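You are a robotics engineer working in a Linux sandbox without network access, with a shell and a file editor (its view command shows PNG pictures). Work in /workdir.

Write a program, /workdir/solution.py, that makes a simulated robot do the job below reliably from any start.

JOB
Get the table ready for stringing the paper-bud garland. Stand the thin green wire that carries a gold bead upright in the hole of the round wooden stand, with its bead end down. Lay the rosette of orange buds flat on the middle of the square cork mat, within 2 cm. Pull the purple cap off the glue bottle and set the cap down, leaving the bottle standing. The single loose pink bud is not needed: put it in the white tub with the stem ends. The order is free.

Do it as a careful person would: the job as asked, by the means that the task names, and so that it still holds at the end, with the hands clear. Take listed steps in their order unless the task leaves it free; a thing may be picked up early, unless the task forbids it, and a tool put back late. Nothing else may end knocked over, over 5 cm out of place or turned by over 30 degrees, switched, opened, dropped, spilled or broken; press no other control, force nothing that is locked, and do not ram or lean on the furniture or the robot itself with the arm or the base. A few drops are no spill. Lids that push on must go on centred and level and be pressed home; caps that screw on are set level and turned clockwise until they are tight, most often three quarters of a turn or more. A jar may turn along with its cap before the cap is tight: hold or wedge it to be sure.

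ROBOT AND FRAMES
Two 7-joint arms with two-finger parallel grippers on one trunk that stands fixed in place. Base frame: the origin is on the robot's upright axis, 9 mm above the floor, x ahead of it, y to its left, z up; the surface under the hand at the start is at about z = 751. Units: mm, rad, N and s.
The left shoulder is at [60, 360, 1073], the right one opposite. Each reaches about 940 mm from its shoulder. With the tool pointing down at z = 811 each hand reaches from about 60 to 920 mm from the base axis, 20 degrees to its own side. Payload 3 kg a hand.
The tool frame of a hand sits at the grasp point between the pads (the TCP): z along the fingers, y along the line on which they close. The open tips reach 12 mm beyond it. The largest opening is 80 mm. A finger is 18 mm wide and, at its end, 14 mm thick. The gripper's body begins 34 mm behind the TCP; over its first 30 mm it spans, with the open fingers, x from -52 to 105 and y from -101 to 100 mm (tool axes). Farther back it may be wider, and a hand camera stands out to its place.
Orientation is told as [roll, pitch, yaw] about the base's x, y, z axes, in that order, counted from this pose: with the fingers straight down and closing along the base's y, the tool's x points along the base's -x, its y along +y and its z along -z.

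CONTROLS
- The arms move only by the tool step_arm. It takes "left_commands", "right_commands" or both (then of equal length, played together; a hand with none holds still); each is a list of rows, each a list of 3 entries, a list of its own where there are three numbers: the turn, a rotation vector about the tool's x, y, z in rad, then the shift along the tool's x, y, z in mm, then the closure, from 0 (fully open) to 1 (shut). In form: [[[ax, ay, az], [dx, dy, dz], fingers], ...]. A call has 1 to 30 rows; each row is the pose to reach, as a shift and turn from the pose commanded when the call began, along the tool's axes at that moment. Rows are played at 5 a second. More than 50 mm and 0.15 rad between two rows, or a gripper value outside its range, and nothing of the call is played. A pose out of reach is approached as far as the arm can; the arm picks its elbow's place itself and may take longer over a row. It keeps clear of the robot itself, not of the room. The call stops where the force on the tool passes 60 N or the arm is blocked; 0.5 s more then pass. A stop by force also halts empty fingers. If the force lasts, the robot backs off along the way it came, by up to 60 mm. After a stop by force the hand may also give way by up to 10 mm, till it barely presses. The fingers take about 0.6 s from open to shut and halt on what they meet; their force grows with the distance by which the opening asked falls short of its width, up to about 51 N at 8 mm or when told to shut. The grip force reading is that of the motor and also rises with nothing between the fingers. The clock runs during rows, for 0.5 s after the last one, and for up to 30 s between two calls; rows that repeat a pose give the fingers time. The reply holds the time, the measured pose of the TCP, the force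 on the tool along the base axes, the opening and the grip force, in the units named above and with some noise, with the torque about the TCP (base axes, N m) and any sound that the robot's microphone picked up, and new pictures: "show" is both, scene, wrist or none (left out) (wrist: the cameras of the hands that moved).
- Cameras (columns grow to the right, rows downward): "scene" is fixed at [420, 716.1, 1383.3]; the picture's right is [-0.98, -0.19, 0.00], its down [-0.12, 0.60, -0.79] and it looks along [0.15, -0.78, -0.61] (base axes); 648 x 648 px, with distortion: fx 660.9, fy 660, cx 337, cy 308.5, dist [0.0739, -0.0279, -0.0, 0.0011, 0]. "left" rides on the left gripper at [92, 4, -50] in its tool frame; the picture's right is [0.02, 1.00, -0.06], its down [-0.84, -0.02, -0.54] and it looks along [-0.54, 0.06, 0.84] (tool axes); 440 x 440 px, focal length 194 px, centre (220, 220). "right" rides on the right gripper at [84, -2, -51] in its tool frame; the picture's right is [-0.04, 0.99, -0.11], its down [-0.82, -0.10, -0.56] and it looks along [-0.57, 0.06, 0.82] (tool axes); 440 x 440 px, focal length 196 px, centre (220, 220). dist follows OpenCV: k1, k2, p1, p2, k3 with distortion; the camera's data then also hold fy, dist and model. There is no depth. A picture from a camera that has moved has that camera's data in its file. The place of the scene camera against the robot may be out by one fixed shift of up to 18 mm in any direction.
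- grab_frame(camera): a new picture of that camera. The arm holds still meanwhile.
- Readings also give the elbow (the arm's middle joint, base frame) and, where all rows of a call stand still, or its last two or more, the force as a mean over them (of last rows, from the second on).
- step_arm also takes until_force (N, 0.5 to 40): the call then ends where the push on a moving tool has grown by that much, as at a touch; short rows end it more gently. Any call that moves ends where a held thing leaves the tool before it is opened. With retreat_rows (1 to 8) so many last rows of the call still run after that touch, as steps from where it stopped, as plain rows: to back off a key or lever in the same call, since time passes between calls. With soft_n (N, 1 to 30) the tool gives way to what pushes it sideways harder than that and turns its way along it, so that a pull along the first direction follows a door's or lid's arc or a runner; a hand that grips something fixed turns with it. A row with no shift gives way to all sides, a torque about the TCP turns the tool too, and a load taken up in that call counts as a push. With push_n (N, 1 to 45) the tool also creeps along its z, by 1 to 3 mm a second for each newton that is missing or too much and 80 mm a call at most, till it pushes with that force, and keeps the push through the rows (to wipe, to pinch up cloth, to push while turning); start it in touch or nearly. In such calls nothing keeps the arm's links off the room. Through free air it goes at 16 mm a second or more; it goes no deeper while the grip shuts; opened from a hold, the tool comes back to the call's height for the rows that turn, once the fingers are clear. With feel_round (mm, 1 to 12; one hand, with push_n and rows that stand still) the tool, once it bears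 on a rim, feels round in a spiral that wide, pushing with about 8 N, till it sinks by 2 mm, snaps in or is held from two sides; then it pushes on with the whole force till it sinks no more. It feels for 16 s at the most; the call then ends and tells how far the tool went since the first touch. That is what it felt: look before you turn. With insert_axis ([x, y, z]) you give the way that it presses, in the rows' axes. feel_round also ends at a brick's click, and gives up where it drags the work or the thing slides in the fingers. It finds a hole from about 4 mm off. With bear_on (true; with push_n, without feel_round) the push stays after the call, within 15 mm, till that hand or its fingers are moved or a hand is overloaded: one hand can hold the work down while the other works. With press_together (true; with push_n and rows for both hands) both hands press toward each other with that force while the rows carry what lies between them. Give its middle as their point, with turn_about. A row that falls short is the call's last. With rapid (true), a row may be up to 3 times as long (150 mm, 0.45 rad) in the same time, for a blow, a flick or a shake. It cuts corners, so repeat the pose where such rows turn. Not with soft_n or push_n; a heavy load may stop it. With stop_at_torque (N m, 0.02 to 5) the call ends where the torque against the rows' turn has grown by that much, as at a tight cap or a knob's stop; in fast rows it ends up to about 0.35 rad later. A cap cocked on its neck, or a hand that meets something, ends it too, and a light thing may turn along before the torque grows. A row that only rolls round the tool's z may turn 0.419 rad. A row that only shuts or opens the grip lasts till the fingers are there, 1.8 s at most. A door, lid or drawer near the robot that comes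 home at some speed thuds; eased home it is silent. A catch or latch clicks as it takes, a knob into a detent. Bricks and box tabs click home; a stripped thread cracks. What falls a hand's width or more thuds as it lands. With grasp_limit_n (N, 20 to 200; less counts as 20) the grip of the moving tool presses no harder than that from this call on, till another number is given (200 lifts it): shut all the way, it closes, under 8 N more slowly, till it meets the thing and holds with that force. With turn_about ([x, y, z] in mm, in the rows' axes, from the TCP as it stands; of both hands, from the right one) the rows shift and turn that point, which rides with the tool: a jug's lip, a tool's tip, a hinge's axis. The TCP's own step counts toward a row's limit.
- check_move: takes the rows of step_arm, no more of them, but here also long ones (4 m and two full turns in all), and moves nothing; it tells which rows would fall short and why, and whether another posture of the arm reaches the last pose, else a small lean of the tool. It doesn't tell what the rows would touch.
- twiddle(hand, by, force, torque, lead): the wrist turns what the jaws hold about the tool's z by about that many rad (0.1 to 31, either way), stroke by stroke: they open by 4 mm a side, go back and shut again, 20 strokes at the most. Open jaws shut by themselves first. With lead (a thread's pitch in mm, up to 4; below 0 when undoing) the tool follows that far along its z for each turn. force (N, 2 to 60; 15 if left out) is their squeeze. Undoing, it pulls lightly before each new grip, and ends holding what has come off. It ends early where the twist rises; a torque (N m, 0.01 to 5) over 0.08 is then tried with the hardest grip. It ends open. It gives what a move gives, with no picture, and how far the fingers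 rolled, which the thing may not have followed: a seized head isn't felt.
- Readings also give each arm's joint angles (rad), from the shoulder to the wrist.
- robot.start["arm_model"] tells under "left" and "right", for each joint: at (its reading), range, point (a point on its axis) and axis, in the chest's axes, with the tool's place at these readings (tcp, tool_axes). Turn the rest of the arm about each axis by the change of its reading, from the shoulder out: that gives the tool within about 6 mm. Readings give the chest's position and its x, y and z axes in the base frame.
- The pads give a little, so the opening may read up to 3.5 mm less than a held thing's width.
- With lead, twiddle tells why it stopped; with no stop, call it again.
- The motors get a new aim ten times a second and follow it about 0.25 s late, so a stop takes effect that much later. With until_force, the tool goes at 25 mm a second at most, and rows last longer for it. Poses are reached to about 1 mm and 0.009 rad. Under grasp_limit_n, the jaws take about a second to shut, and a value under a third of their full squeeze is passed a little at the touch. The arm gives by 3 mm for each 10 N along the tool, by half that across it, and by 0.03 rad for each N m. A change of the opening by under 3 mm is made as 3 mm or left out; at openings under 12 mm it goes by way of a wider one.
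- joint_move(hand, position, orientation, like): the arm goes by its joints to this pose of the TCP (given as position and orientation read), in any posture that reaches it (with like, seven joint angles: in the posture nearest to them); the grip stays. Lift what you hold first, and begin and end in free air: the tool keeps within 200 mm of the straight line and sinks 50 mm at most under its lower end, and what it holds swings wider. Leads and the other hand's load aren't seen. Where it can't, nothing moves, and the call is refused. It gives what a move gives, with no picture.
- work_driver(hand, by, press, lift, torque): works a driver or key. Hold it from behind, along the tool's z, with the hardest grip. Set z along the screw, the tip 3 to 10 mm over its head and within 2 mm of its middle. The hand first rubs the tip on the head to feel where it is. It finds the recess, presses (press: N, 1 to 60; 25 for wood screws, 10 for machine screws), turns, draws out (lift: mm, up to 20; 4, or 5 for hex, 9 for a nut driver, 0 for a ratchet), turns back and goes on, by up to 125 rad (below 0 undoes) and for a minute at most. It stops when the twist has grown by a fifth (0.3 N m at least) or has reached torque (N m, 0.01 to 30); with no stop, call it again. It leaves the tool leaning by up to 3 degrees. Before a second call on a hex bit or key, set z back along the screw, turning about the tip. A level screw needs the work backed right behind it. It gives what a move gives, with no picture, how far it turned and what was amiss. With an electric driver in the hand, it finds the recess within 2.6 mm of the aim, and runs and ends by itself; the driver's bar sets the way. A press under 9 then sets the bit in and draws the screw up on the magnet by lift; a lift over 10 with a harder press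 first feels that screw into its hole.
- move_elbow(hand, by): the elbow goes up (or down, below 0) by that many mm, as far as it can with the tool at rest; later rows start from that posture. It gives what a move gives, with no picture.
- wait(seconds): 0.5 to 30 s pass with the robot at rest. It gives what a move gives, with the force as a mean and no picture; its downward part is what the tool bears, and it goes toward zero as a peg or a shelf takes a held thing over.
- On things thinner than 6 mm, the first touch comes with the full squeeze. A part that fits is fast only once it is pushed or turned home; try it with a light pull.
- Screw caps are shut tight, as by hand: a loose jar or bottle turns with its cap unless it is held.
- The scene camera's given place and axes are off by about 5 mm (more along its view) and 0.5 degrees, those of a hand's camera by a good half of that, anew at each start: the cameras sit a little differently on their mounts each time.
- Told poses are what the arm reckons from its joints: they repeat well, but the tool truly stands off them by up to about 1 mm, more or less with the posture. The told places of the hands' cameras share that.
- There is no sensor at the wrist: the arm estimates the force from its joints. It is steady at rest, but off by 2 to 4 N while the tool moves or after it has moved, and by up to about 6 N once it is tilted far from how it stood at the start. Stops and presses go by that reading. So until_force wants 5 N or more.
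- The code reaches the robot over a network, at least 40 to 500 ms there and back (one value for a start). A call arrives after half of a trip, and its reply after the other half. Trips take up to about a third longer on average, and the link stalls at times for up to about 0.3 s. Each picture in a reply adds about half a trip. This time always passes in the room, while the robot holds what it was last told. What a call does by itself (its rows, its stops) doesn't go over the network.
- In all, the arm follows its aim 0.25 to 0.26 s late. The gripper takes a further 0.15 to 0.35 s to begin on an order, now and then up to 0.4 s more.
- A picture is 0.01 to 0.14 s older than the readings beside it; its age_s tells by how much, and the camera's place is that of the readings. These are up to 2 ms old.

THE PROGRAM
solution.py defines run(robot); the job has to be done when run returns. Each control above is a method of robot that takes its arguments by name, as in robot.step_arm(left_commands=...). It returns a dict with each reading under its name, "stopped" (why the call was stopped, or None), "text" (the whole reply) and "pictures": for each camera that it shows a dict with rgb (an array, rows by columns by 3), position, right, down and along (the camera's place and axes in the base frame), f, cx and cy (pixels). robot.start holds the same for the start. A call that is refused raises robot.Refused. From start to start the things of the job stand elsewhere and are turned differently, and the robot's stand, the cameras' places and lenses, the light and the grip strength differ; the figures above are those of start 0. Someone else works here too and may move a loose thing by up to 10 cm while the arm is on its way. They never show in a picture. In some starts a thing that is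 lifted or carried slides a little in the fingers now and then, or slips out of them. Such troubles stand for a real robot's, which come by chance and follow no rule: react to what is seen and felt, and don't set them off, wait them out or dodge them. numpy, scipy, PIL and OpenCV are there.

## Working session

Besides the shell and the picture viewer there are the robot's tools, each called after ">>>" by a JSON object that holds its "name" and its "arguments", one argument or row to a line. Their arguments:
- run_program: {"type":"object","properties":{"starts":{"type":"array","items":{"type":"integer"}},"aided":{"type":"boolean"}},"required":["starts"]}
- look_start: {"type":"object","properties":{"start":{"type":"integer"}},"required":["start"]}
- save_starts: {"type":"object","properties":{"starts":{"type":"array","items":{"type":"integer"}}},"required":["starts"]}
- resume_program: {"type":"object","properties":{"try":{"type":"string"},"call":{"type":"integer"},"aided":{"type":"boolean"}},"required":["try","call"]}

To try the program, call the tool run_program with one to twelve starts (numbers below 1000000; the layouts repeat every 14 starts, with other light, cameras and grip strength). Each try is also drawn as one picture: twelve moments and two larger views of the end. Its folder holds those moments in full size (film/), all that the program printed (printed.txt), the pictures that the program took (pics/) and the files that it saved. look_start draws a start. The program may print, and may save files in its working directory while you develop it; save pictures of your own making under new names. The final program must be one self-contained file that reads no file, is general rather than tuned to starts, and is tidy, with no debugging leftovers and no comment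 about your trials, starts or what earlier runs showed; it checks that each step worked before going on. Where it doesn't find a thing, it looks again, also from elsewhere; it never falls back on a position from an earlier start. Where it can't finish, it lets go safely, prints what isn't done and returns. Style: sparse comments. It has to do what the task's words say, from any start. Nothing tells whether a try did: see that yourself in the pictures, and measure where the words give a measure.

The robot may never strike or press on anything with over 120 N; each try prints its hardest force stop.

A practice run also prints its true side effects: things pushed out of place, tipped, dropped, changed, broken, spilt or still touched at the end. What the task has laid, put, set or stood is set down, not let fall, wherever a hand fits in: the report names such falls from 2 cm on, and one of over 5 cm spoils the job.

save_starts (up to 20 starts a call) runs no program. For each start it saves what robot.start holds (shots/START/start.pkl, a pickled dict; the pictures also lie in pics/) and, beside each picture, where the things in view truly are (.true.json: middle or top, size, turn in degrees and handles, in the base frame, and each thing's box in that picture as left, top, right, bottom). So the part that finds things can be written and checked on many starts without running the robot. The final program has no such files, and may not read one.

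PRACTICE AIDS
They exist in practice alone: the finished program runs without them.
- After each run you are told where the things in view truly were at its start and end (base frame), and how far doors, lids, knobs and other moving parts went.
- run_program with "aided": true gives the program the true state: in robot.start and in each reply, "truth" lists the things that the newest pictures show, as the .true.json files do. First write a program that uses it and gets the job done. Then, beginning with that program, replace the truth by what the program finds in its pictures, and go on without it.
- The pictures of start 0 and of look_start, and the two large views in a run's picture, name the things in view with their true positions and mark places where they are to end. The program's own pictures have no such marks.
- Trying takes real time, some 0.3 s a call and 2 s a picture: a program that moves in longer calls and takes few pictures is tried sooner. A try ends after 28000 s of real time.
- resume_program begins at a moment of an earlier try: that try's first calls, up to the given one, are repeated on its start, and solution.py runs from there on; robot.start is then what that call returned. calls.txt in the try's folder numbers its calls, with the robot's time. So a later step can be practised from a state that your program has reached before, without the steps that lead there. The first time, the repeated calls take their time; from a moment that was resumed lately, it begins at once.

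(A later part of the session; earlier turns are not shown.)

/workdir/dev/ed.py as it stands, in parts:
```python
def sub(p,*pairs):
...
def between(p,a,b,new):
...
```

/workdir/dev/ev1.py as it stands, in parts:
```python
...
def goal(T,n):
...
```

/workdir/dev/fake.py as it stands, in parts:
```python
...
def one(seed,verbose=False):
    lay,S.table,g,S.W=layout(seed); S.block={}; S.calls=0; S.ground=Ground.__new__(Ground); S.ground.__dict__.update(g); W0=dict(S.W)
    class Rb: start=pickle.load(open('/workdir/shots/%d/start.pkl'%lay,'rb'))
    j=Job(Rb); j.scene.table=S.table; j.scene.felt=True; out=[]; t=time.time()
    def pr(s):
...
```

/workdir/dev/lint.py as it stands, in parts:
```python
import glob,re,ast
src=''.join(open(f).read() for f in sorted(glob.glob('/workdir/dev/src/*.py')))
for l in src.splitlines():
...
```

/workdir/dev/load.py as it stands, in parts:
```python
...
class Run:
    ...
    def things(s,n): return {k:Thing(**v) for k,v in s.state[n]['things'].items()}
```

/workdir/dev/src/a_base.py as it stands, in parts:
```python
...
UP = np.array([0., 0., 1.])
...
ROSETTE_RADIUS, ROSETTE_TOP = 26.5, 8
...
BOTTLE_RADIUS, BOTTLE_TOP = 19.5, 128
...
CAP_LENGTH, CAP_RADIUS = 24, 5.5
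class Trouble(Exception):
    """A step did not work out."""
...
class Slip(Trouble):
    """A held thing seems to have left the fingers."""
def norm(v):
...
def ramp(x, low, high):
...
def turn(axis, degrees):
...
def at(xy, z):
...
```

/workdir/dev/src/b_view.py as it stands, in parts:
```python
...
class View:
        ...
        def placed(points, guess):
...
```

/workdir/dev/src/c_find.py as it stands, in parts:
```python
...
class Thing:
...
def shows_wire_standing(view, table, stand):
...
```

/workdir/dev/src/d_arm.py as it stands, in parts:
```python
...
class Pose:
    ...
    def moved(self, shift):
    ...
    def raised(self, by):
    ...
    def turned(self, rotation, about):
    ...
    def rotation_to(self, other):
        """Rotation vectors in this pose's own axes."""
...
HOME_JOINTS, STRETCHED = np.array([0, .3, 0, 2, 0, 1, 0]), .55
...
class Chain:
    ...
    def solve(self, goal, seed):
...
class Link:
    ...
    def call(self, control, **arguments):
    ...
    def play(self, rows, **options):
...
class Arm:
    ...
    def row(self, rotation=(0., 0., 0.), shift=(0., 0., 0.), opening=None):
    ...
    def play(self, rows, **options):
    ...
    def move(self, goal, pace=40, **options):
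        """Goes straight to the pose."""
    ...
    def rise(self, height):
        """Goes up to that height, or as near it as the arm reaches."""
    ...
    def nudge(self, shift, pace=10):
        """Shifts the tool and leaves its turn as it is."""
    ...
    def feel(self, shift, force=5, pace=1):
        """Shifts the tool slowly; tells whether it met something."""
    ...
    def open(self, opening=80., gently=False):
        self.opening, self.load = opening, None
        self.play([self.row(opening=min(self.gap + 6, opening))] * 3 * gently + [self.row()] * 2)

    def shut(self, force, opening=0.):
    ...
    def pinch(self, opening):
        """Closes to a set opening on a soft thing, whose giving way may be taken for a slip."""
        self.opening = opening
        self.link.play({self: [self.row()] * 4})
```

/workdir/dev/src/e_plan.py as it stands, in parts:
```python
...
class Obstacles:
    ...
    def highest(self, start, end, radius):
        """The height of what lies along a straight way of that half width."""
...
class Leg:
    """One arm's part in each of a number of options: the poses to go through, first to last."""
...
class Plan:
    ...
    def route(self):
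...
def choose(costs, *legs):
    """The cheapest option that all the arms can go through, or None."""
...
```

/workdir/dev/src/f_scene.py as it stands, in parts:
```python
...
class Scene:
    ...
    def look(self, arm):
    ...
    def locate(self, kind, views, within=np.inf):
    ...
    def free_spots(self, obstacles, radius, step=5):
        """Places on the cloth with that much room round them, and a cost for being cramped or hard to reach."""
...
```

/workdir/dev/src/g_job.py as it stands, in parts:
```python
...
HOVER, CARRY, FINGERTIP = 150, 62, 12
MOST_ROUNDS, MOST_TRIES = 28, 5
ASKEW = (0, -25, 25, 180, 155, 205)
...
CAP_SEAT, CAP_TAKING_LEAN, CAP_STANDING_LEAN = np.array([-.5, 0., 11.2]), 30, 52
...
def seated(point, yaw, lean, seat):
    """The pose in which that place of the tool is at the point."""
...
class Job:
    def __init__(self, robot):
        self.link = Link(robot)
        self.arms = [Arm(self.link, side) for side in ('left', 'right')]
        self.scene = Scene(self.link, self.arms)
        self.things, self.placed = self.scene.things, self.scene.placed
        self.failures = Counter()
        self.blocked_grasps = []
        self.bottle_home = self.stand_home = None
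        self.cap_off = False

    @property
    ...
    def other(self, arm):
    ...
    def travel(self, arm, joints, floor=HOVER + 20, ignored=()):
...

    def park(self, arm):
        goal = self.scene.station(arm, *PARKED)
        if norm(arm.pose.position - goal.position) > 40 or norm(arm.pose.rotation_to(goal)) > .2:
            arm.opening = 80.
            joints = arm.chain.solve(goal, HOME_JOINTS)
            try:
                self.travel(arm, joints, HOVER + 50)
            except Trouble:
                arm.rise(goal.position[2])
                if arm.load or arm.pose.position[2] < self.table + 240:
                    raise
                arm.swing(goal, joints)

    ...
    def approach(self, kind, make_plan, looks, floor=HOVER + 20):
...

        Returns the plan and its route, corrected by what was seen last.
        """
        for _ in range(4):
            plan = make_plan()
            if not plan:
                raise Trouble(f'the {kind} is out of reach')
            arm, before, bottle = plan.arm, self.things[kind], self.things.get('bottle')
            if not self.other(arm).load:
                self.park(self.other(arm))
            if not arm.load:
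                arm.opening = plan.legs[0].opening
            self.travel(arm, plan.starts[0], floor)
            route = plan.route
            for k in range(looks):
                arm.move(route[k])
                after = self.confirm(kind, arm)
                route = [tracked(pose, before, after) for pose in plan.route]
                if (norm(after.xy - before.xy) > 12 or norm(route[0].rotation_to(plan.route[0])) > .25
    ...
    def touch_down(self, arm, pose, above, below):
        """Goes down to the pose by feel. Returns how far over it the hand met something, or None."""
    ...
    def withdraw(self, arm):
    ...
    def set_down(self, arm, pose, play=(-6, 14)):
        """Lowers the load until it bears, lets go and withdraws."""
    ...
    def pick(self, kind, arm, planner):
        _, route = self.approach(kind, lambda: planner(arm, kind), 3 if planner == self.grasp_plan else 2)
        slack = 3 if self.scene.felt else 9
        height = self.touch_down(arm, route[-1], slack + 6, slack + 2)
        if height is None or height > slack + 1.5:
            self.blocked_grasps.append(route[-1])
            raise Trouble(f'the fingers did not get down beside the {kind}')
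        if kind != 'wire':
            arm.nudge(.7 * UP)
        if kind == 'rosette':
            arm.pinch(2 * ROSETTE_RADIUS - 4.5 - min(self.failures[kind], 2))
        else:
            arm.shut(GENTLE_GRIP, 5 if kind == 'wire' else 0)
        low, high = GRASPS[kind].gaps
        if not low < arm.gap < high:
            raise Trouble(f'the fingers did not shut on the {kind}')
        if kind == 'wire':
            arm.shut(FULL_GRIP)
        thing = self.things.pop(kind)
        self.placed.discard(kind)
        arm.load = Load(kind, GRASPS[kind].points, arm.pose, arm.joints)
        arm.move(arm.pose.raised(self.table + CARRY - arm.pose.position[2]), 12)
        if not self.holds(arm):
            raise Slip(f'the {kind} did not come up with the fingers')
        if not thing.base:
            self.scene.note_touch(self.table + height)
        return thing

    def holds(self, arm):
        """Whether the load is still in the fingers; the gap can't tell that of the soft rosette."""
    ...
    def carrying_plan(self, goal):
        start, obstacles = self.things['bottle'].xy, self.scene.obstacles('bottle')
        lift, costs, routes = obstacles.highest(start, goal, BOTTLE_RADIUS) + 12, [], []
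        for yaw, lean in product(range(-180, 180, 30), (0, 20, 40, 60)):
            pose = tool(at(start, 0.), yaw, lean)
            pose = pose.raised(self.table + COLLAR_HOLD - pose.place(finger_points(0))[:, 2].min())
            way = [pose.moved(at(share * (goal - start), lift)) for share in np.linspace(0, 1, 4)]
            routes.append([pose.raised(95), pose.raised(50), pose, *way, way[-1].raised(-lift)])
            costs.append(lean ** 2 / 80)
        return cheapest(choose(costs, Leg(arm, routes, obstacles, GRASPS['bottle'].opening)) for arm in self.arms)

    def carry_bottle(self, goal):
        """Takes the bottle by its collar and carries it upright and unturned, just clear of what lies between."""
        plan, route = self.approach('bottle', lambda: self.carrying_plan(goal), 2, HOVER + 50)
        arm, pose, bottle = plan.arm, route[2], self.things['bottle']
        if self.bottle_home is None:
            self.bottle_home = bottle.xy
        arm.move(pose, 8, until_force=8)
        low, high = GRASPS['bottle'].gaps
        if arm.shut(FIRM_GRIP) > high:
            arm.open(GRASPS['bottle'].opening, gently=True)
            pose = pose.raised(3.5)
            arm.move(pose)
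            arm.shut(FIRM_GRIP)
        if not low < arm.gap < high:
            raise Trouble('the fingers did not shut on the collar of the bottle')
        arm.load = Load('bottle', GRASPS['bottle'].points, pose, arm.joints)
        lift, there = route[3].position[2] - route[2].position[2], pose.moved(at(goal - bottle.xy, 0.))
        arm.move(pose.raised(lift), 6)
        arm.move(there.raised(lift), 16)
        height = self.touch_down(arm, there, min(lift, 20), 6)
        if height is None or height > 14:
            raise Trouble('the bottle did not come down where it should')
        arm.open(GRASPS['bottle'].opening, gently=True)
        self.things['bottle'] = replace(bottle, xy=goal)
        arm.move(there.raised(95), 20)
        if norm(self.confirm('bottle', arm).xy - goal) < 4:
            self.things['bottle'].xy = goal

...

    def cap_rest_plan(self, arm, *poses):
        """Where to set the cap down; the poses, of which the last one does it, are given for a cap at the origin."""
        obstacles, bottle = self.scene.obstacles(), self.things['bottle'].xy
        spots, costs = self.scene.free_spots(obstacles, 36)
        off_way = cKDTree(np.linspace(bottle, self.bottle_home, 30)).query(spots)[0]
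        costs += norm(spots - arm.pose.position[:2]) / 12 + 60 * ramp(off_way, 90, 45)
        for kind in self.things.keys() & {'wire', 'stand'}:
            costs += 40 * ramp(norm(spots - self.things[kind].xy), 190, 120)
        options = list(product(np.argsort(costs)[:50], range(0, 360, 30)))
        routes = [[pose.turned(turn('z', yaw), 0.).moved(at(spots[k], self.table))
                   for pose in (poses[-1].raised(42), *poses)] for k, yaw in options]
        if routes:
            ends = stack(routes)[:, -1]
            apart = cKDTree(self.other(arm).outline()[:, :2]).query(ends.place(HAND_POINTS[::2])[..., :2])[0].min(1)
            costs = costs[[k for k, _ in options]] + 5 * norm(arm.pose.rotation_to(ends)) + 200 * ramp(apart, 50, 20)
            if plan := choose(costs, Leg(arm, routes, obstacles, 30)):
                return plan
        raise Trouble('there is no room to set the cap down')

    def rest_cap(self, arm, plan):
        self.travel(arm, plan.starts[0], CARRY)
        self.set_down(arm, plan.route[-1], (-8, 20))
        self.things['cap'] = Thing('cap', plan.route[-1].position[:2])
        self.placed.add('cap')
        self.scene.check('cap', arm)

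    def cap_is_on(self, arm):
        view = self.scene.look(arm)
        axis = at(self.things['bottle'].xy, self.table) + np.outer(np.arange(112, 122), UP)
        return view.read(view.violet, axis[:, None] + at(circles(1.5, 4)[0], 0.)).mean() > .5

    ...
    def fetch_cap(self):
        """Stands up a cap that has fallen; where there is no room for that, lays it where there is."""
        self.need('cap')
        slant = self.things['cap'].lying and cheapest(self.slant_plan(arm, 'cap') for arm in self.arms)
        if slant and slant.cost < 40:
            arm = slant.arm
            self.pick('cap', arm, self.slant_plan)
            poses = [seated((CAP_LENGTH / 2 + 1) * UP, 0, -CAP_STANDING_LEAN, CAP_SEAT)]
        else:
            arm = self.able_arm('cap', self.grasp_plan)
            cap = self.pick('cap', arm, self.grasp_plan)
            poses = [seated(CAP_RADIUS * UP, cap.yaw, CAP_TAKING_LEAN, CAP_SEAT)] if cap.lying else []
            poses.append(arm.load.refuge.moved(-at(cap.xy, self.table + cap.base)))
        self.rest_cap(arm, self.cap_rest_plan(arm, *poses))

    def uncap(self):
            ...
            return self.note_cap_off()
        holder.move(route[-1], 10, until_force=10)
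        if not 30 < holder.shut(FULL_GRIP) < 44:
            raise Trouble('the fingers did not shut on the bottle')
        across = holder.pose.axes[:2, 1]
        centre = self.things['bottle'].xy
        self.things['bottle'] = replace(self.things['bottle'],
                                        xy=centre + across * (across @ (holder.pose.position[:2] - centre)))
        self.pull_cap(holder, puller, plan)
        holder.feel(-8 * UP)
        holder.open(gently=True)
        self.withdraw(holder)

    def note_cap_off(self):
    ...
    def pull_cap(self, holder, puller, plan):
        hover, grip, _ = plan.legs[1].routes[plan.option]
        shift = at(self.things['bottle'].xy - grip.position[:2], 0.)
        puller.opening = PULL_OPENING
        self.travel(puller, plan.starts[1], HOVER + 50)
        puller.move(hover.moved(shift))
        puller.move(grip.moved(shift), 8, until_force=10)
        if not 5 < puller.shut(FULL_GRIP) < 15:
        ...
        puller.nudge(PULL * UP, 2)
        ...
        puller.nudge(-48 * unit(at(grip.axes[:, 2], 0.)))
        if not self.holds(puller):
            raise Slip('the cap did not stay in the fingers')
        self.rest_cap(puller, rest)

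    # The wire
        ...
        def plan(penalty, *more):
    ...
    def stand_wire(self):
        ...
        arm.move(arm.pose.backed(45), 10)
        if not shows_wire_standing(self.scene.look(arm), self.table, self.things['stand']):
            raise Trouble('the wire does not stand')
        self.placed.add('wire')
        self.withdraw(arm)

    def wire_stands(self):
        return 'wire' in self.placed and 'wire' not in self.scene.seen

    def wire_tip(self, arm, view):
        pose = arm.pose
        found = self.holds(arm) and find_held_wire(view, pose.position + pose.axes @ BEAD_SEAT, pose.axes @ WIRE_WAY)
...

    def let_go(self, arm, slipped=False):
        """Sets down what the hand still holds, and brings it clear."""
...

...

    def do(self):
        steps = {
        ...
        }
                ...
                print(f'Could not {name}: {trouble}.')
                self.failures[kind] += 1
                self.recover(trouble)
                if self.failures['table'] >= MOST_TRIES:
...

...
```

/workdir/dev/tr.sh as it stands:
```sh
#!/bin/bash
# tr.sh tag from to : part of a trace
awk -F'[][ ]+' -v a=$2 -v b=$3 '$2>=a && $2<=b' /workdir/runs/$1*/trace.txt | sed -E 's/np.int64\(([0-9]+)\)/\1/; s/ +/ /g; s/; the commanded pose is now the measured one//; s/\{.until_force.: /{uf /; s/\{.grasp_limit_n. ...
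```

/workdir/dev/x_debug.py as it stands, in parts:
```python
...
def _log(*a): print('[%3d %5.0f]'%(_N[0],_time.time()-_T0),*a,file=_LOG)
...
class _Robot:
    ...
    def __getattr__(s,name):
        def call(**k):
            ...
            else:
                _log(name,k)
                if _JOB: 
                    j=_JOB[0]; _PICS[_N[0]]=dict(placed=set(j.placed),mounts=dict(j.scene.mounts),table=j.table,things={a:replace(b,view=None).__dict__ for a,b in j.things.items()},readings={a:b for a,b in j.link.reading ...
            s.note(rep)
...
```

```bash
cd /workdir && cat > /tmp/e.py <<'E'
import sys; sys.path.insert(0,'/workdir/dev')
from ed import *
sub('src/d_arm.py',
("""        self.play([self.row(opening=min(self.gap + 6, opening))] * 3 * gently + [self.row()] * 2)
""","""        self.link.play({self: [self.row(opening=min(self.gap + 6, opening))] * 3 * gently + [self.row()] * 2})
        if self.gap < opening - 6:
            self.link.play({self: [self.row()] * 3})
"""),
("""        self.link.play({self: [self.row()] * 4})
""","""        self.link.play({self: [self.row()] * 4})
        if self.gap < opening - 1.5:
            self.opening = self.gap
"""))
sub('src/g_job.py',
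("MOST_ROUNDS, MOST_TRIES = 28, 5","MOST_ROUNDS, MOST_TRIES, SLIP_WEIGHT = 40, 5, .4"),
("""            arm.opening = 80.
            joints = arm.chain.solve(goal, HOME_JOINTS)
            try:
                self.travel(arm, joints, HOVER + 50)
            except Trouble:
                arm.rise(goal.position[2])
                if arm.load or arm.pose.position[2] < self.table + 240:""","""            arm.opening = 80.
            joints = arm.chain.solve(goal, HOME_JOINTS)
            try:
                self.travel(arm, joints, HOVER + 50)
            except Trouble:
                arm.rise(goal.position[2])
                if self.other(arm).load or arm.pose.position[2] < self.table + 240:"""),
("""    def park(self, arm):
""","""    def park(self, arm):
        if arm.load:
            self.let_go(arm)
"""),
("""            if not self.other(arm).load:
                self.park(self.other(arm))
""","""            self.park(self.other(arm))
"""),
("""            arm.pinch(2 * ROSETTE_RADIUS - 4.5 - min(self.failures[kind], 2))
""","""            arm.pinch(2 * ROSETTE_RADIUS - 4.5 - min(self.failures[kind] / SLIP_WEIGHT, 5))
"""),
("obstacles.highest(start, goal, BOTTLE_RADIUS) + 12, [], []","obstacles.highest(start, goal, BOTTLE_RADIUS) + 8, [], []"),
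("arm.move(there.raised(lift), 16)","arm.move(there.raised(lift), 9)"),
("""        if not shows_wire_standing(self.scene.look(arm), self.table, self.things['stand']):
            raise Trouble('the wire does not stand')
        self.placed.add('wire')
        self.withdraw(arm)
""","""        self.placed.add('wire')
        for _ in range(2):
            self.wire_seen_up = shows_wire_standing(self.scene.look(arm), self.table, self.things['stand'])
            if self.wire_seen_up:
                return self.withdraw(arm)
            arm.nudge(12 * (arm.pose.axes[:, 1] + UP))
        raise Trouble('the wire does not stand')
"""),
("""        return 'wire' in self.placed and 'wire' not in self.scene.seen""","""        return self.wire_seen_up and 'wire' in self.placed - self.scene.seen"""),
("""        self.cap_off = False
""","""        self.cap_off = self.wire_seen_up = False
"""),
)
between('src/g_job.py','    def cap_rest_plan','    def cap_is_on','''    def cap_rest_plan(self, arm, *poses):
        """Where to set the cap down. The poses are for a cap at the origin; the first one sets it down."""
        obstacles, bottle = self.scene.obstacles(), self.things['bottle'].xy
        spots, costs = self.scene.free_spots(obstacles, 36)
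        off_way = cKDTree(np.linspace(bottle, self.bottle_home, 30)).query(spots)[0]
        costs += norm(spots - arm.pose.position[:2]) / 12 + 60 * ramp(off_way, 90, 45)
        for kind in self.things.keys() & {'wire', 'stand'}:
            costs += 40 * ramp(norm(spots - self.things[kind].xy), 190, 120)
        options = list(product(np.argsort(costs)[:60], range(0, 360, 30)))
        legs = []
        for pose in poses:
            ends = [pose.turned(turn('z', yaw), 0.).moved(at(spots[k], self.table)) for k, yaw in options]
            legs.append(Leg(arm, [[end.raised(42), end] for end in ends], obstacles, 30))
        costs = [costs[k] + 5 * norm(arm.pose.rotation_to(end)) for (k, _), (_, end) in zip(options, legs[0].routes)]
        if plan := choose(costs, *legs):
            return plan
        raise Trouble('there is no room to set the cap down')

    def rest_cap(self, arm, plan):
        if not self.holds(arm):
            raise Slip('the cap did not stay in the fingers')
        self.travel(arm, plan.starts[0], CARRY)
        self.set_down(arm, plan.route[-1], (-8, 20))
        self.things['cap'] = Thing('cap', plan.route[-1].position[:2], lying=len(plan.legs) > 1)
        self.placed.add('cap')

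''')
sub('src/g_job.py',
("""            poses = [seated(CAP_RADIUS * UP, cap.yaw, CAP_TAKING_LEAN, CAP_SEAT)] if cap.lying else []
            poses.append(arm.load.refuge.moved(-at(cap.xy, self.table + cap.base)))
""","""            poses = [arm.load.refuge.moved(-at(cap.xy, self.table + cap.base))]
            poses += [seated(CAP_RADIUS * UP, cap.yaw, CAP_TAKING_LEAN, CAP_SEAT)] * cap.lying
"""),
("""        self.pull_cap(holder, puller, plan)
        holder.feel(-8 * UP)
        holder.open(gently=True)
        self.withdraw(holder)
""","""        rest = self.pull_cap(holder, puller, plan)
        holder.feel(-8 * UP)
        holder.open(gently=True)
        self.withdraw(holder)
        self.park(holder)
        self.rest_cap(puller, rest)
"""),
("""        if not self.holds(puller):
            raise Slip('the cap did not stay in the fingers')
        self.rest_cap(puller, rest)
""","""        return rest
"""))
between('src/g_job.py','    def let_go','    def do(self)','''    def put_back(self, arm):
        load = arm.load
        if load.kind == 'bottle':
            arm.move(load.refuge.raised(max(arm.pose.position[2] - load.refuge.position[2], 8)), 9)
        else:
            arm.move(arm.pose.raised(25), 12)
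            self.travel(arm, arm.chain.solve(load.refuge.raised(45), load.joints), CARRY)
        self.touch_down(arm, load.refuge, 8 if load.kind == 'bottle' else 25, 10)

    def let_go(self, arm, right_here=False):
        """Sets down what the hand still holds, and brings it clear."""
        if arm.load and self.holds(arm):
            if right_here:
                arm.feel(UP * (self.table - arm.pose.position[2]))
            else:
                self.put_back(arm)
        if arm.load or arm.pose.position[2] < self.table + HOVER + 20:
            arm.open(min(arm.gap + 30, 80), gently=True)
            self.withdraw(arm)

    def recover(self):
        self.link.call(self.link.robot.wait, seconds=1)
        for arm in sorted(self.arms, key=lambda arm: (bool(arm.load), -arm.pose.position[2])):
            for right_here in (False, False, True, True):
                with suppress(Trouble):
                    self.let_go(arm, right_here)
                    if self.other(arm).load:
                        self.park(arm)
                    break

''')
sub('src/g_job.py',
("""                self.failures[kind] += 1
                self.recover(trouble)""","""                self.failures[kind] += SLIP_WEIGHT if isinstance(trouble, Slip) else 1
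                self.recover()"""))
sub('fake.py',("    class Rb: start=pickle.load(open('/workdir/shots/%d/start.pkl'%lay,'rb'))\n","    class Rb: start=pickle.load(open('/workdir/shots/%d/start.pkl'%lay,'rb')); wait=lambda seconds:j.link.readings|{'stopped':None}\n"))
sub('x_debug.py',("            else:\n                _log(name,k)\n                if _JOB: ","            else:\n                _log(name,k,rep.get('stopped') or '')\n                if _JOB and name=='grab_frame': "))
E
python /tmp/e.py && python dev/mk.py x_debug && python dev/lint.py; dev/tr.sh 046_start113 0 400 120 | grep -E "PRINT|holds|gap 4[0-9]\." | head -50
```

```text
1879 lines
unused: ['__getitem__']
25 < holds left 1.0 (0.0s)
54 r 4 [392.4 -42.5 777.7] gap 46.4 2.8 F [-1.4 -0.5 0.5] stopped in row 3 (right hand): the held thing left the tool
55 r 6 [392.2 -42.8 826.3] gap 49.0 0.0 F [-1.5 -0.1 -0.4] 
56 < holds right 0.0 (0.7s)
56 PRINT Could not lay the rosette on the mat: the rosette did not come up with the fingers.
57 < holds right 0.0 (0.8s)
79 r 4 [393.7 -42.6 777.8] gap 44.5 3.0 F [-1.9 1.5 0.2] stopped in row 2 (right hand): the held thing left the tool
80 r 6 [393.7 -42.9 826.2] gap 47.9 0.1 F [-0.6 0.8 0.3] 
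81 < holds right 0.0 (0.7s)
81 PRINT Could not lay the rosette on the mat: the rosette did not come up with the fingers.
82 < holds right 0.0 (0.7s)
104 r 4 [394.9 -44.2 778. ] gap 44.1 3.1 F [-1.7 -0.4 0.8] stopped in row 1 (right hand): the held thing left the tool
105 r 6 [394.7 -44.7 825.9] gap 47.1 0.0 F [ 0.6 -0.3 -0.6] 
106 < holds right 0.0 (0.6s)
106 PRINT Could not lay the rosette on the mat: the rosette did not come up with the fingers.
107 < holds right 0.0 (0.6s)
129 r 4 [395. -45.7 777.9] gap 46.7 0.4 F [-0.9 -0.6 0.5] stopped in row 2 (right hand): the held thing left the tool
130 r 6 [395.1 -45.5 826.1] gap 46.7 0.1 F [-2.2 0.1 0.1] 
131 < holds right 0.0 (0.6s)
131 PRINT Could not lay the rosette on the mat: the rosette did not come up with the fingers.
132 < holds right 0.0 (0.6s)
154 r 4 [395. -46.1 777.5] gap 44.8 2.8 F [-1. 0.7 0.3] stopped in row 2 (right hand): the held thing left the tool
155 r 6 [394.9 -46.2 826.1] gap 44.8 2.8 F [-1.4 -0.3 -0.3] 
156 < holds right 1.0 (0.7s)
157 r 10 [613.7 15. 827.6] gap 44.8 3.2 F [-1. 0.3 -1. ] 
158 r 2 [613.6 15.8 826.9] gap 44.8 2.9 F [-1.3 0.7 0.1] 
160 r 3 [611.5 14.9 802.9] gap 44.8 2.9 F [-2.1 0.6 -1.1] 
161 r 28 {uf 5} [611.8 15.7 782.8] gap 44.8 3.1 F [-1.6 0.6 0.5] TOUCH
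162 r 2 [611.5 15.7 783.8] gap 44.8 2.8 F [-0.8 -0.1 -0.7] 
203 < holds right 1.0 (0.0s)
234 < holds left 1.0 (0.0s)
240 < holds left 1.0 (0.0s)
246 < holds left 1.0 (0.0s)
283 PRINT The table is ready.
```

```bash
cd /workdir && for d in runs/03[45]_* runs/04[46]_*; do echo -n "${d#runs/} "; awk '/>> transfer rosette/{on=1} on&&/gap (4|5[0-5]|3)[0-9.]* /{match($0,/gap [0-9.]+ [0-9.]+/); printf "%s%s | ",substr($0,RSTART+4,RLENGTH-4),(/left the tool/?"*":""); if(++n==3) exit}' $d/trace.txt; echo; done | paste - - | column -t -s$'\t'
```

```text
bash: column: command not found
```

```bash
cd /workdir && (python dev/fake.py 0 14 > /tmp/f1.txt 2>&1 & python dev/fake.py 14 28 > /tmp/f2.txt 2>&1; wait); cat /tmp/f1.txt /tmp/f2.txt | cut -c1-200
```

```text
0 OK 11s 151 calls {'stand': 30, 'bottle': 1}
1 OK 9s 122 calls {'bottle': 1}
2 OK 11s 151 calls {'stand': 22, 'bottle': 1}
3 OK 5s 96 calls {}
4 OK 7s 124 calls {'stand': 23}
5 OK 6s 97 calls {}
6 OK 9s 125 calls {}
7 OK 6s 99 calls {}
8 OK 6s 101 calls {}
9 OK 14s 129 calls {'bottle': 1}
10 OK 6s 97 calls {}
11 OK 6s 99 calls {}
12 OK 9s 124 calls {'bottle': 1}
13 OK 10s 126 calls {}
14 OK 13s 130 calls {'bottle': 1}
15 OK 5s 97 calls {}
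16 FAIL 15s 228 calls {'bottle': 1} 
     5x stand the wire in its hole: the left hand fell short of a pose. @stand_wire/approach/move/move/miss
17 OK 6s 97 calls {}
18 OK 6s 96 calls {}
19 OK 6s 96 calls {}
20 OK 9s 125 calls {'bottle': 37}
21 OK 14s 128 calls {}
22 OK 7s 99 calls {}
23 OK 6s 98 calls {}
24 OK 6s 97 calls {}
25 OK 6s 96 calls {}
26 OK 9s 122 calls {}
27 OK 6s 97 calls {}
```

```bash
cd /workdir && for d in runs/03[45]_* runs/04[46]_*; do echo -n "${d#runs/0??_start} "; awk '/>> transfer rosette/{on=1} on&&/gap (4|5[0-5]|3)[0-9.]* /{match($0,/gap [0-9.]+ [0-9.]+/); printf "%s%s|",substr($0,RSTART+4,RLENGTH-4),(/left the tool/?"*":""); if(++n==2) exit}' $d/trace.txt; echo; done | paste - - -
```

```text
0 48.2 0.1*|48.2 1.1|	10 48.0 3.1*|48.0 2.9|	11 47.5 0.3*|47.5 0.6|
12 47.8 1.2*|47.8 1.3|	3 48.1 0.5*|48.1 0.0|	5 48.5 0.6*|48.5 0.3|
7 48.4 0.8*|48.4 1.4|	14 48.1 0.5*|48.1 0.9|	15 48.3 1.5*|48.3 1.4|
16 48.3 1.2*|48.3 0.9|	20 48.3 2.1*|48.3 2.4|	22 48.2 0.4*|48.2 0.4|
23 48.1 1.2|48.1 0.9|	27 47.9 1.0|47.9 1.2|	32 48.2 1.1*|48.2 0.5|
14 48.1 0.8*|48.1 0.6|	16 48.1 0.7*|48.3 1.5|	22 48.4 0.6*|48.4 0.6|
23 48.1 0.6*|48.1 0.4|	32 48.2 0.5*|48.2 0.9|	101 48.2 1.3*|48.2 1.5|
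102 48.1 0.0*|48.1 0.8|	103 48.4 1.5*|48.4 1.7|	104 48.2 0.6*|48.2 0.1|
105 48.2 1.7*|48.2 1.4|	106 48.4 0.8*|48.4 1.3|	107 48.3 0.9*|48.3 0.4|
108 48.5 0.6*|48.5 1.1|	109 48.1 1.0*|48.1 1.6|	110 47.2 2.6*|47.2 2.2|
111 48.3 1.4*|48.3 1.3|	113 46.4 2.8*|49.0 0.0|	
```

>>> {"name": "run_program", "arguments": {
  "starts": [104,109,110,111,113,105],
  "aided": true
}}

```text
start 104: the program ran to its end; ended at 448 s after 219 calls; force stops 1, the hardest at 60 N; side effects: none; picture: runs/047_start104/film.png
truly, at the start (base frame, mm): garland wire middle [397.0, 49.0, 759.0], turned -74.0 degrees; wire stand middle [686.0, -168.0, 769.0], turned -90.0 degrees; bud rosette middle [448.0, -36.0, 759.0], turned -100.0 degrees; cork mat top [620.0, -48.0, 761.0], turned -107.0 degrees; glue bottle middle [704.0, -327.0, 817.0], turned -87.0 degrees; dyed paper bud middle [526.0, 229.0, 757.0], turned -129.0 degrees; white tub middle [651.0, 140.0, 771.0], turned -83.0 degrees; glue cap middle [704.0, -327.0, 870.0], turned -87.0 degrees; awl middle [644.0, -368.0, 762.0], turned -92.0 degrees; cork mat middle [620.0, -48.0, 758.0], turned -104.0 degrees; printed card disc middle [730.0, 103.0, 755.0], turned -76.0 degrees; white card disc middle [702.0, 46.0, 755.0], turned -123.0 degrees; long-stemmed paper bud middle [707.0, 284.0, 762.0], turned -13.0 degrees; white card disc middle [709.0, 32.0, 755.0], turned -116.0 degrees; printed card disc middle [710.0, 17.0, 757.0], turned -116.0 degrees; printed card disc middle [758.0, 103.0, 755.0], turned -88.0 degrees
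truly, at the end (base frame, mm): garland wire middle [686.0, -169.0, 829.0], turned -34.0 degrees; wire stand middle [686.0, -168.0, 769.0], turned -90.0 degrees; bud rosette middle [620.0, -47.0, 765.0], turned -91.0 degrees; cork mat top [620.0, -48.0, 761.0], turned -107.0 degrees; glue bottle middle [704.0, -326.0, 817.0], turned -87.0 degrees; dyed paper bud middle [641.0, 133.0, 758.0], turned -146.0 degrees; white tub middle [650.0, 140.0, 771.0], turned -83.0 degrees; steel dish middle [589.0, 504.0, 769.0], turned -88.0 degrees; glue cap middle [462.0, -238.0, 767.0], turned -91.0 degrees; printed card strip middle [609.0, 655.0, 755.0], turned -84.0 degrees; awl middle [643.0, -368.0, 762.0], turned -91.0 degrees; paper drawer middle [479.0, 551.0, 651.0], slid to 0.0 (shut 0.0, open 300.0); printed card strip middle [610.0, 710.0, 755.0], turned -91.0 degrees; punch button middle [734.0, 584.0, 799.0], slid to -0.0 (shut 0.0, open 8.0)
truly, parts that move: desk fan vanes turns from 0 (shut) to 180 (open) degrees: 0 at the start, 0 to 0 on the way, 0 at the end; paper drawer slides from 0 (shut) to 300 (open) mm: 0 at the start, 0 to 0 on the way, 0 at the end; punch button slides from 0 (shut) to 8 (open) mm: -0 at the start, -0 to -0 on the way, -0 at the end; thread drawer slides from 0 (shut) to 300 (open) mm: 0 at the start, 0 to 0 on the way, 0 at the end; desk fan speed dial turns from 0 (shut) to 120 (open) degrees: 0 at the start, 0 to 0 on the way, 0 at the end
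[119] Could not pull the cap off and set it down: the right hand stopped in row 3 (right hand): the force on the tool passed its limit at 60 N (the readings are from after the stop).
[219] The table is ready.

start 109: the program ran to its end; ended at 282 s after 144 calls; force stops 0; side effects: none; picture: runs/047_start109/film.png
truly, at the start (base frame, mm): garland wire middle [387.0, 82.0, 764.0], turned -100.0 degrees; wire stand middle [843.0, -60.0, 774.0], turned -76.0 degrees; bud rosette middle [397.0, -120.0, 764.0], turned 109.0 degrees; cork mat top [594.0, 10.0, 766.0], turned -88.0 degrees; glue bottle middle [600.0, -110.0, 822.0], turned -12.0 degrees; dyed paper bud middle [541.0, 341.0, 763.0], turned 50.0 degrees; white tub middle [626.0, 215.0, 776.0], turned -88.0 degrees; glue cap middle [600.0, -110.0, 876.0], turned -12.0 degrees; awl middle [554.0, -329.0, 768.0], turned -90.0 degrees; desk fan vanes middle [905.0, -287.0, 951.0], turned to 0.0 degrees (shut 0.0, open 180.0); bud rosette middle [760.0, -232.0, 768.0], turned -73.0 degrees; bud rosette middle [760.0, -166.0, 768.0], turned -90.0 degrees; medium-stemmed paper bud middle [684.0, 339.0, 768.0], turned 59.0 degrees; long-stemmed paper bud middle [703.0, 322.0, 768.0], turned -15.0 degrees; medium-stemmed paper bud middle [707.0, 329.0, 768.0], turned -35.0 degrees; steel tray middle [790.0, -199.0, 767.0], turned -90.0 degrees
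truly, at the end (base frame, mm): garland wire middle [844.0, -60.0, 835.0], turned 42.0 degrees; wire stand middle [844.0, -60.0, 774.0], turned -76.0 degrees; bud rosette middle [594.0, 10.0, 770.0], turned 109.0 degrees; cork mat top [594.0, 10.0, 766.0], turned -88.0 degrees; glue bottle middle [600.0, -110.0, 822.0], turned -12.0 degrees; dyed paper bud middle [636.0, 221.0, 764.0], turned 31.0 degrees; white tub middle [626.0, 215.0, 776.0], turned -88.0 degrees; awl middle [554.0, -329.0, 768.0], turned -90.0 degrees; medium-stemmed paper bud middle [696.0, 411.0, 768.0], turned -41.0 degrees
truly, parts that move: desk fan vanes turns from 0 (shut) to 180 (open) degrees: 0 at the start, 0 to 0 on the way, 0 at the end
[144] The table is ready.

start 110: the program ran to its end; ended at 415 s after 199 calls; force stops 0; side effects: none; picture: runs/047_start110/film.png
truly, at the start (base frame, mm): garland wire middle [464.0, 136.0, 765.0], turned -89.0 degrees; wire stand middle [851.0, 52.0, 775.0], turned -100.0 degrees; bud rosette middle [443.0, 11.0, 765.0], turned 97.0 degrees; cork mat top [658.0, 70.0, 767.0], turned -76.0 degrees; glue bottle middle [752.0, -287.0, 823.0], turned 159.0 degrees; dyed paper bud middle [394.0, 450.0, 763.0], turned 47.0 degrees; white tub middle [673.0, 289.0, 777.0], turned -93.0 degrees; glue cap middle [752.0, -287.0, 877.0], turned 159.0 degrees; awl middle [661.0, -258.0, 768.0], turned -84.0 degrees; printed card disc middle [732.0, 190.0, 761.0], turned -45.0 degrees; white card disc middle [747.0, 211.0, 761.0], turned -84.0 degrees; medium-stemmed paper bud middle [712.0, 421.0, 768.0], turned 66.0 degrees; printed card disc middle [749.0, 180.0, 762.0], turned -137.0 degrees; long-stemmed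 paper bud middle [733.0, 407.0, 768.0], turned -8.0 degrees; short-stemmed paper bud middle [759.0, 371.0, 769.0], turned -102.0 degrees; white card disc middle [737.0, 142.0, 761.0], turned -51.0 degrees
truly, at the end (base frame, mm): garland wire middle [853.0, 53.0, 835.0], turned 53.0 degrees; wire stand middle [852.0, 53.0, 775.0], turned -100.0 degrees; bud rosette middle [656.0, 71.0, 771.0], turned 119.0 degrees; cork mat top [658.0, 70.0, 767.0], turned -76.0 degrees; glue bottle middle [748.0, -287.0, 823.0], turned 157.0 degrees; dyed paper bud middle [681.0, 298.0, 765.0], turned 57.0 degrees; white tub middle [673.0, 289.0, 777.0], turned -93.0 degrees; steel dish middle [598.0, 617.0, 775.0], turned -84.0 degrees; medium-stemmed paper bud middle [715.0, 494.0, 769.0], turned -34.0 degrees
truly, parts that move: desk fan vanes turns from 0 (shut) to 180 (open) degrees: 0 at the start, 0 to 0 on the way, 0 at the end; paper drawer slides from 0 (shut) to 300 (open) mm: 0 at the start, 0 to 0 on the way, 0 at the end; desk fan speed dial turns from 0 (shut) to 120 (open) degrees: 0 at the start, 0 to 0 on the way, 0 at the end
[199] The table is ready.

start 111: the program ran to its end; ended at 358 s after 203 calls; force stops 0; side effects: none; picture: runs/047_start111/film.png
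truly, at the start (base frame, mm): garland wire middle [302.0, -11.0, 772.0], turned -79.0 degrees; wire stand middle [516.0, -205.0, 782.0], turned 60.0 degrees; bud rosette middle [345.0, -230.0, 772.0], turned 97.0 degrees; cork mat top [506.0, -81.0, 774.0], turned -92.0 degrees; glue bottle middle [807.0, -136.0, 830.0], turned -83.0 degrees; dyed paper bud middle [507.0, 204.0, 770.0], turned -50.0 degrees; white tub middle [541.0, 100.0, 784.0], turned -69.0 degrees; short-stemmed paper bud middle [633.0, 187.0, 776.0], turned -109.0 degrees; long-stemmed paper bud middle [611.0, 225.0, 775.0], turned -15.0 degrees; medium-stemmed paper bud middle [592.0, 242.0, 775.0], turned 59.0 degrees; short-stemmed paper bud middle [654.0, 191.0, 775.0], turned -21.0 degrees; short-stemmed paper bud middle [654.0, 182.0, 776.0], turned 151.0 degrees; medium-stemmed paper bud middle [615.0, 232.0, 775.0], turned -35.0 degrees; short-stemmed paper bud middle [675.0, 184.0, 777.0], turned -9.0 degrees; short-stemmed paper bud middle [674.0, 200.0, 776.0], turned -87.0 degrees; short-stemmed paper bud middle [683.0, 181.0, 776.0], turned 121.0 degrees
truly, at the end (base frame, mm): garland wire middle [519.0, -206.0, 842.0], turned 103.0 degrees; wire stand middle [518.0, -206.0, 782.0], turned 60.0 degrees; bud rosette middle [506.0, -83.0, 778.0], turned 105.0 degrees; cork mat top [506.0, -81.0, 774.0], turned -92.0 degrees; glue bottle middle [806.0, -136.0, 830.0], turned -82.0 degrees; dyed paper bud middle [546.0, 91.0, 771.0], turned -70.0 degrees; white tub middle [541.0, 100.0, 784.0], turned -69.0 degrees; steel dish middle [504.0, 451.0, 782.0], turned -91.0 degrees; awl middle [470.0, -387.0, 775.0], turned -38.0 degrees; punch button middle [652.0, 523.0, 812.0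], slid to -0.0 (shut 0.0, open 8.0); disc punch middle [666.0, 523.0, 788.0], turned -91.0 degrees; medium-stemmed paper bud middle [604.0, 314.0, 775.0], turned -41.0 degrees; long-stemmed paper bud middle [614.0, 340.0, 776.0], turned -163.0 degrees; long-stemmed paper bud middle [613.0, 335.0, 776.0], turned -176.0 degrees; long-stemmed paper bud middle [635.0, 347.0, 775.0], turned -111.0 degrees; medium-stemmed paper bud middle [629.0, 324.0, 782.0], turned -121.0 degrees
truly, parts that move: desk fan vanes turns from 0 (shut) to 180 (open) degrees: 0 at the start, 0 to 0 on the way, 0 at the end; punch button slides from 0 (shut) to 8 (open) mm: -0 at the start, -0 to -0 on the way, -0 at the end; desk fan speed dial turns from 0 (shut) to 120 (open) degrees: 0 at the start, 0 to 0 on the way, 0 at the end
[203] The table is ready.

start 113: the program ran to its end; ended at 318 s after 178 calls; force stops 0; side effects: none; picture: runs/047_start113/film.png
truly, at the start (base frame, mm): garland wire middle [426.0, 105.0, 768.0], turned -102.0 degrees; wire stand middle [857.0, 15.0, 778.0], turned -86.0 degrees; bud rosette middle [391.0, -43.0, 768.0], turned 36.0 degrees; cork mat top [612.0, 15.0, 770.0], turned -79.0 degrees; glue bottle middle [749.0, -305.0, 826.0], turned 161.0 degrees; dyed paper bud middle [428.0, 307.0, 767.0], turned -49.0 degrees; white tub middle [639.0, 212.0, 780.0], turned -80.0 degrees; awl middle [588.0, -311.0, 772.0], turned -89.0 degrees; medium-stemmed paper bud middle [700.0, 360.0, 772.0], turned 61.0 degrees; long-stemmed paper bud middle [719.0, 344.0, 772.0], turned -13.0 degrees; glue cap middle [749.0, -305.0, 880.0], turned 161.0 degrees; medium-stemmed paper bud middle [723.0, 351.0, 772.0],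 turned -33.0 degrees; short-stemmed paper bud middle [742.0, 307.0, 772.0], turned -107.0 degrees; short-stemmed paper bud middle [763.0, 311.0, 772.0], turned -18.0 degrees; white card disc middle [716.0, 148.0, 764.0], turned -89.0 degrees; short-stemmed paper bud middle [764.0, 302.0, 772.0], turned 153.0 degrees
truly, at the end (base frame, mm): garland wire middle [857.0, 15.0, 839.0], turned 51.0 degrees; wire stand middle [857.0, 15.0, 778.0], turned -86.0 degrees; bud rosette middle [612.0, 15.0, 774.0], turned 13.0 degrees; cork mat top [612.0, 15.0, 770.0], turned -79.0 degrees; glue bottle middle [748.0, -305.0, 826.0], turned 161.0 degrees; dyed paper bud middle [641.0, 203.0, 768.0], turned -80.0 degrees; white tub middle [639.0, 212.0, 780.0], turned -80.0 degrees; steel dish middle [604.0, 566.0, 779.0], turned -89.0 degrees; awl middle [588.0, -311.0, 772.0], turned -89.0 degrees; medium-stemmed paper bud middle [709.0, 433.0, 772.0], turned -39.0 degrees
truly, parts that move: desk fan vanes turns from 0 (shut) to 180 (open) degrees: 0 at the start, 0 to 0 on the way, 0 at the end; thread drawer slides from 0 (shut) to 300 (open) mm: 0 at the start, 0 to 0 on the way, 0 at the end; desk fan speed dial turns from 0 (shut) to 120 (open) degrees: 0 at the start, 0 to 0 on the way, 0 at the end
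[178] The table is ready.

start 105: the program ran to its end; ended at 300 s after 175 calls; force stops 0; side effects: none; picture: runs/047_start105/film.png
truly, at the start (base frame, mm): garland wire middle [348.0, -32.0, 770.0], turned -99.0 degrees; wire stand middle [793.0, -48.0, 780.0], turned 8.0 degrees; bud rosette middle [403.0, -100.0, 770.0], turned -151.0 degrees; cork mat top [561.0, -119.0, 772.0], turned -74.0 degrees; glue bottle middle [469.0, -207.0, 828.0], turned 87.0 degrees; dyed paper bud middle [451.0, 141.0, 768.0], turned -69.0 degrees; white tub middle [575.0, 59.0, 782.0], turned -66.0 degrees; glue cap middle [469.0, -207.0, 881.0], turned 87.0 degrees; medium-stemmed paper bud middle [675.0, 209.0, 773.0], turned 110.0 degrees; long-stemmed paper bud middle [700.0, 214.0, 773.0], turned 36.0 degrees; printed card disc middle [653.0, 84.0, 766.0], turned -81.0 degrees; medium-stemmed paper bud middle [697.0, 221.0, 773.0], turned 16.0 degrees; short-stemmed paper bud middle [743.0, 207.0, 774.0], turned -58.0 degrees; medium-stemmed paper bud middle [650.0, 250.0, 774.0], turned -19.0 degrees; medium-stemmed paper bud middle [674.0, 262.0, 773.0], turned 123.0 degrees; long-stemmed paper bud middle [654.0, 258.0, 773.0], turned -176.0 degrees
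truly, at the end (base frame, mm): garland wire middle [793.0, -48.0, 840.0], turned 37.0 degrees; wire stand middle [793.0, -48.0, 780.0], turned 8.0 degrees; bud rosette middle [561.0, -121.0, 776.0], turned 167.0 degrees; cork mat top [561.0, -119.0, 772.0], turned -74.0 degrees; glue bottle middle [470.0, -207.0, 828.0], turned 87.0 degrees; dyed paper bud middle [580.0, 49.0, 770.0], turned -66.0 degrees; white tub middle [575.0, 59.0, 782.0], turned -66.0 degrees; awl middle [472.0, -432.0, 773.0], turned -35.0 degrees; steel dish middle [496.0, 417.0, 779.0], turned -58.0 degrees; printed card strip middle [515.0, 578.0, 766.0], turned -82.0 degrees; printed card strip middle [513.0, 633.0, 766.0], turned -89.0 degrees; punch button middle [642.0, 512.0, 810.0], slid to -0.0 (shut 0.0, open 8.0); disc punch middle [657.0, 513.0, 786.0], turned -86.0 degrees; medium-stemmed paper bud middle [626.0, 352.0, 774.0], turned -109.0 degrees; medium-stemmed paper bud middle [629.0, 347.0, 773.0], turned -125.0 degrees; medium-stemmed paper bud middle [643.0, 352.0, 778.0], turned 30.0 degrees
truly, parts that move: desk fan vanes turns from 0 (shut) to 180 (open) degrees: 0 at the start, 0 to 0 on the way, 0 at the end; punch button slides from 0 (shut) to 8 (open) mm: -0 at the start, -0 to -0 on the way, -0 at the end; thread drawer slides from 0 (shut) to 300 (open) mm: 28 at the start, 28 to 28 on the way, 28 at the end
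[62] Could not lay the rosette on the mat: the rosette did not come up with the fingers.
[175] The table is ready.
```

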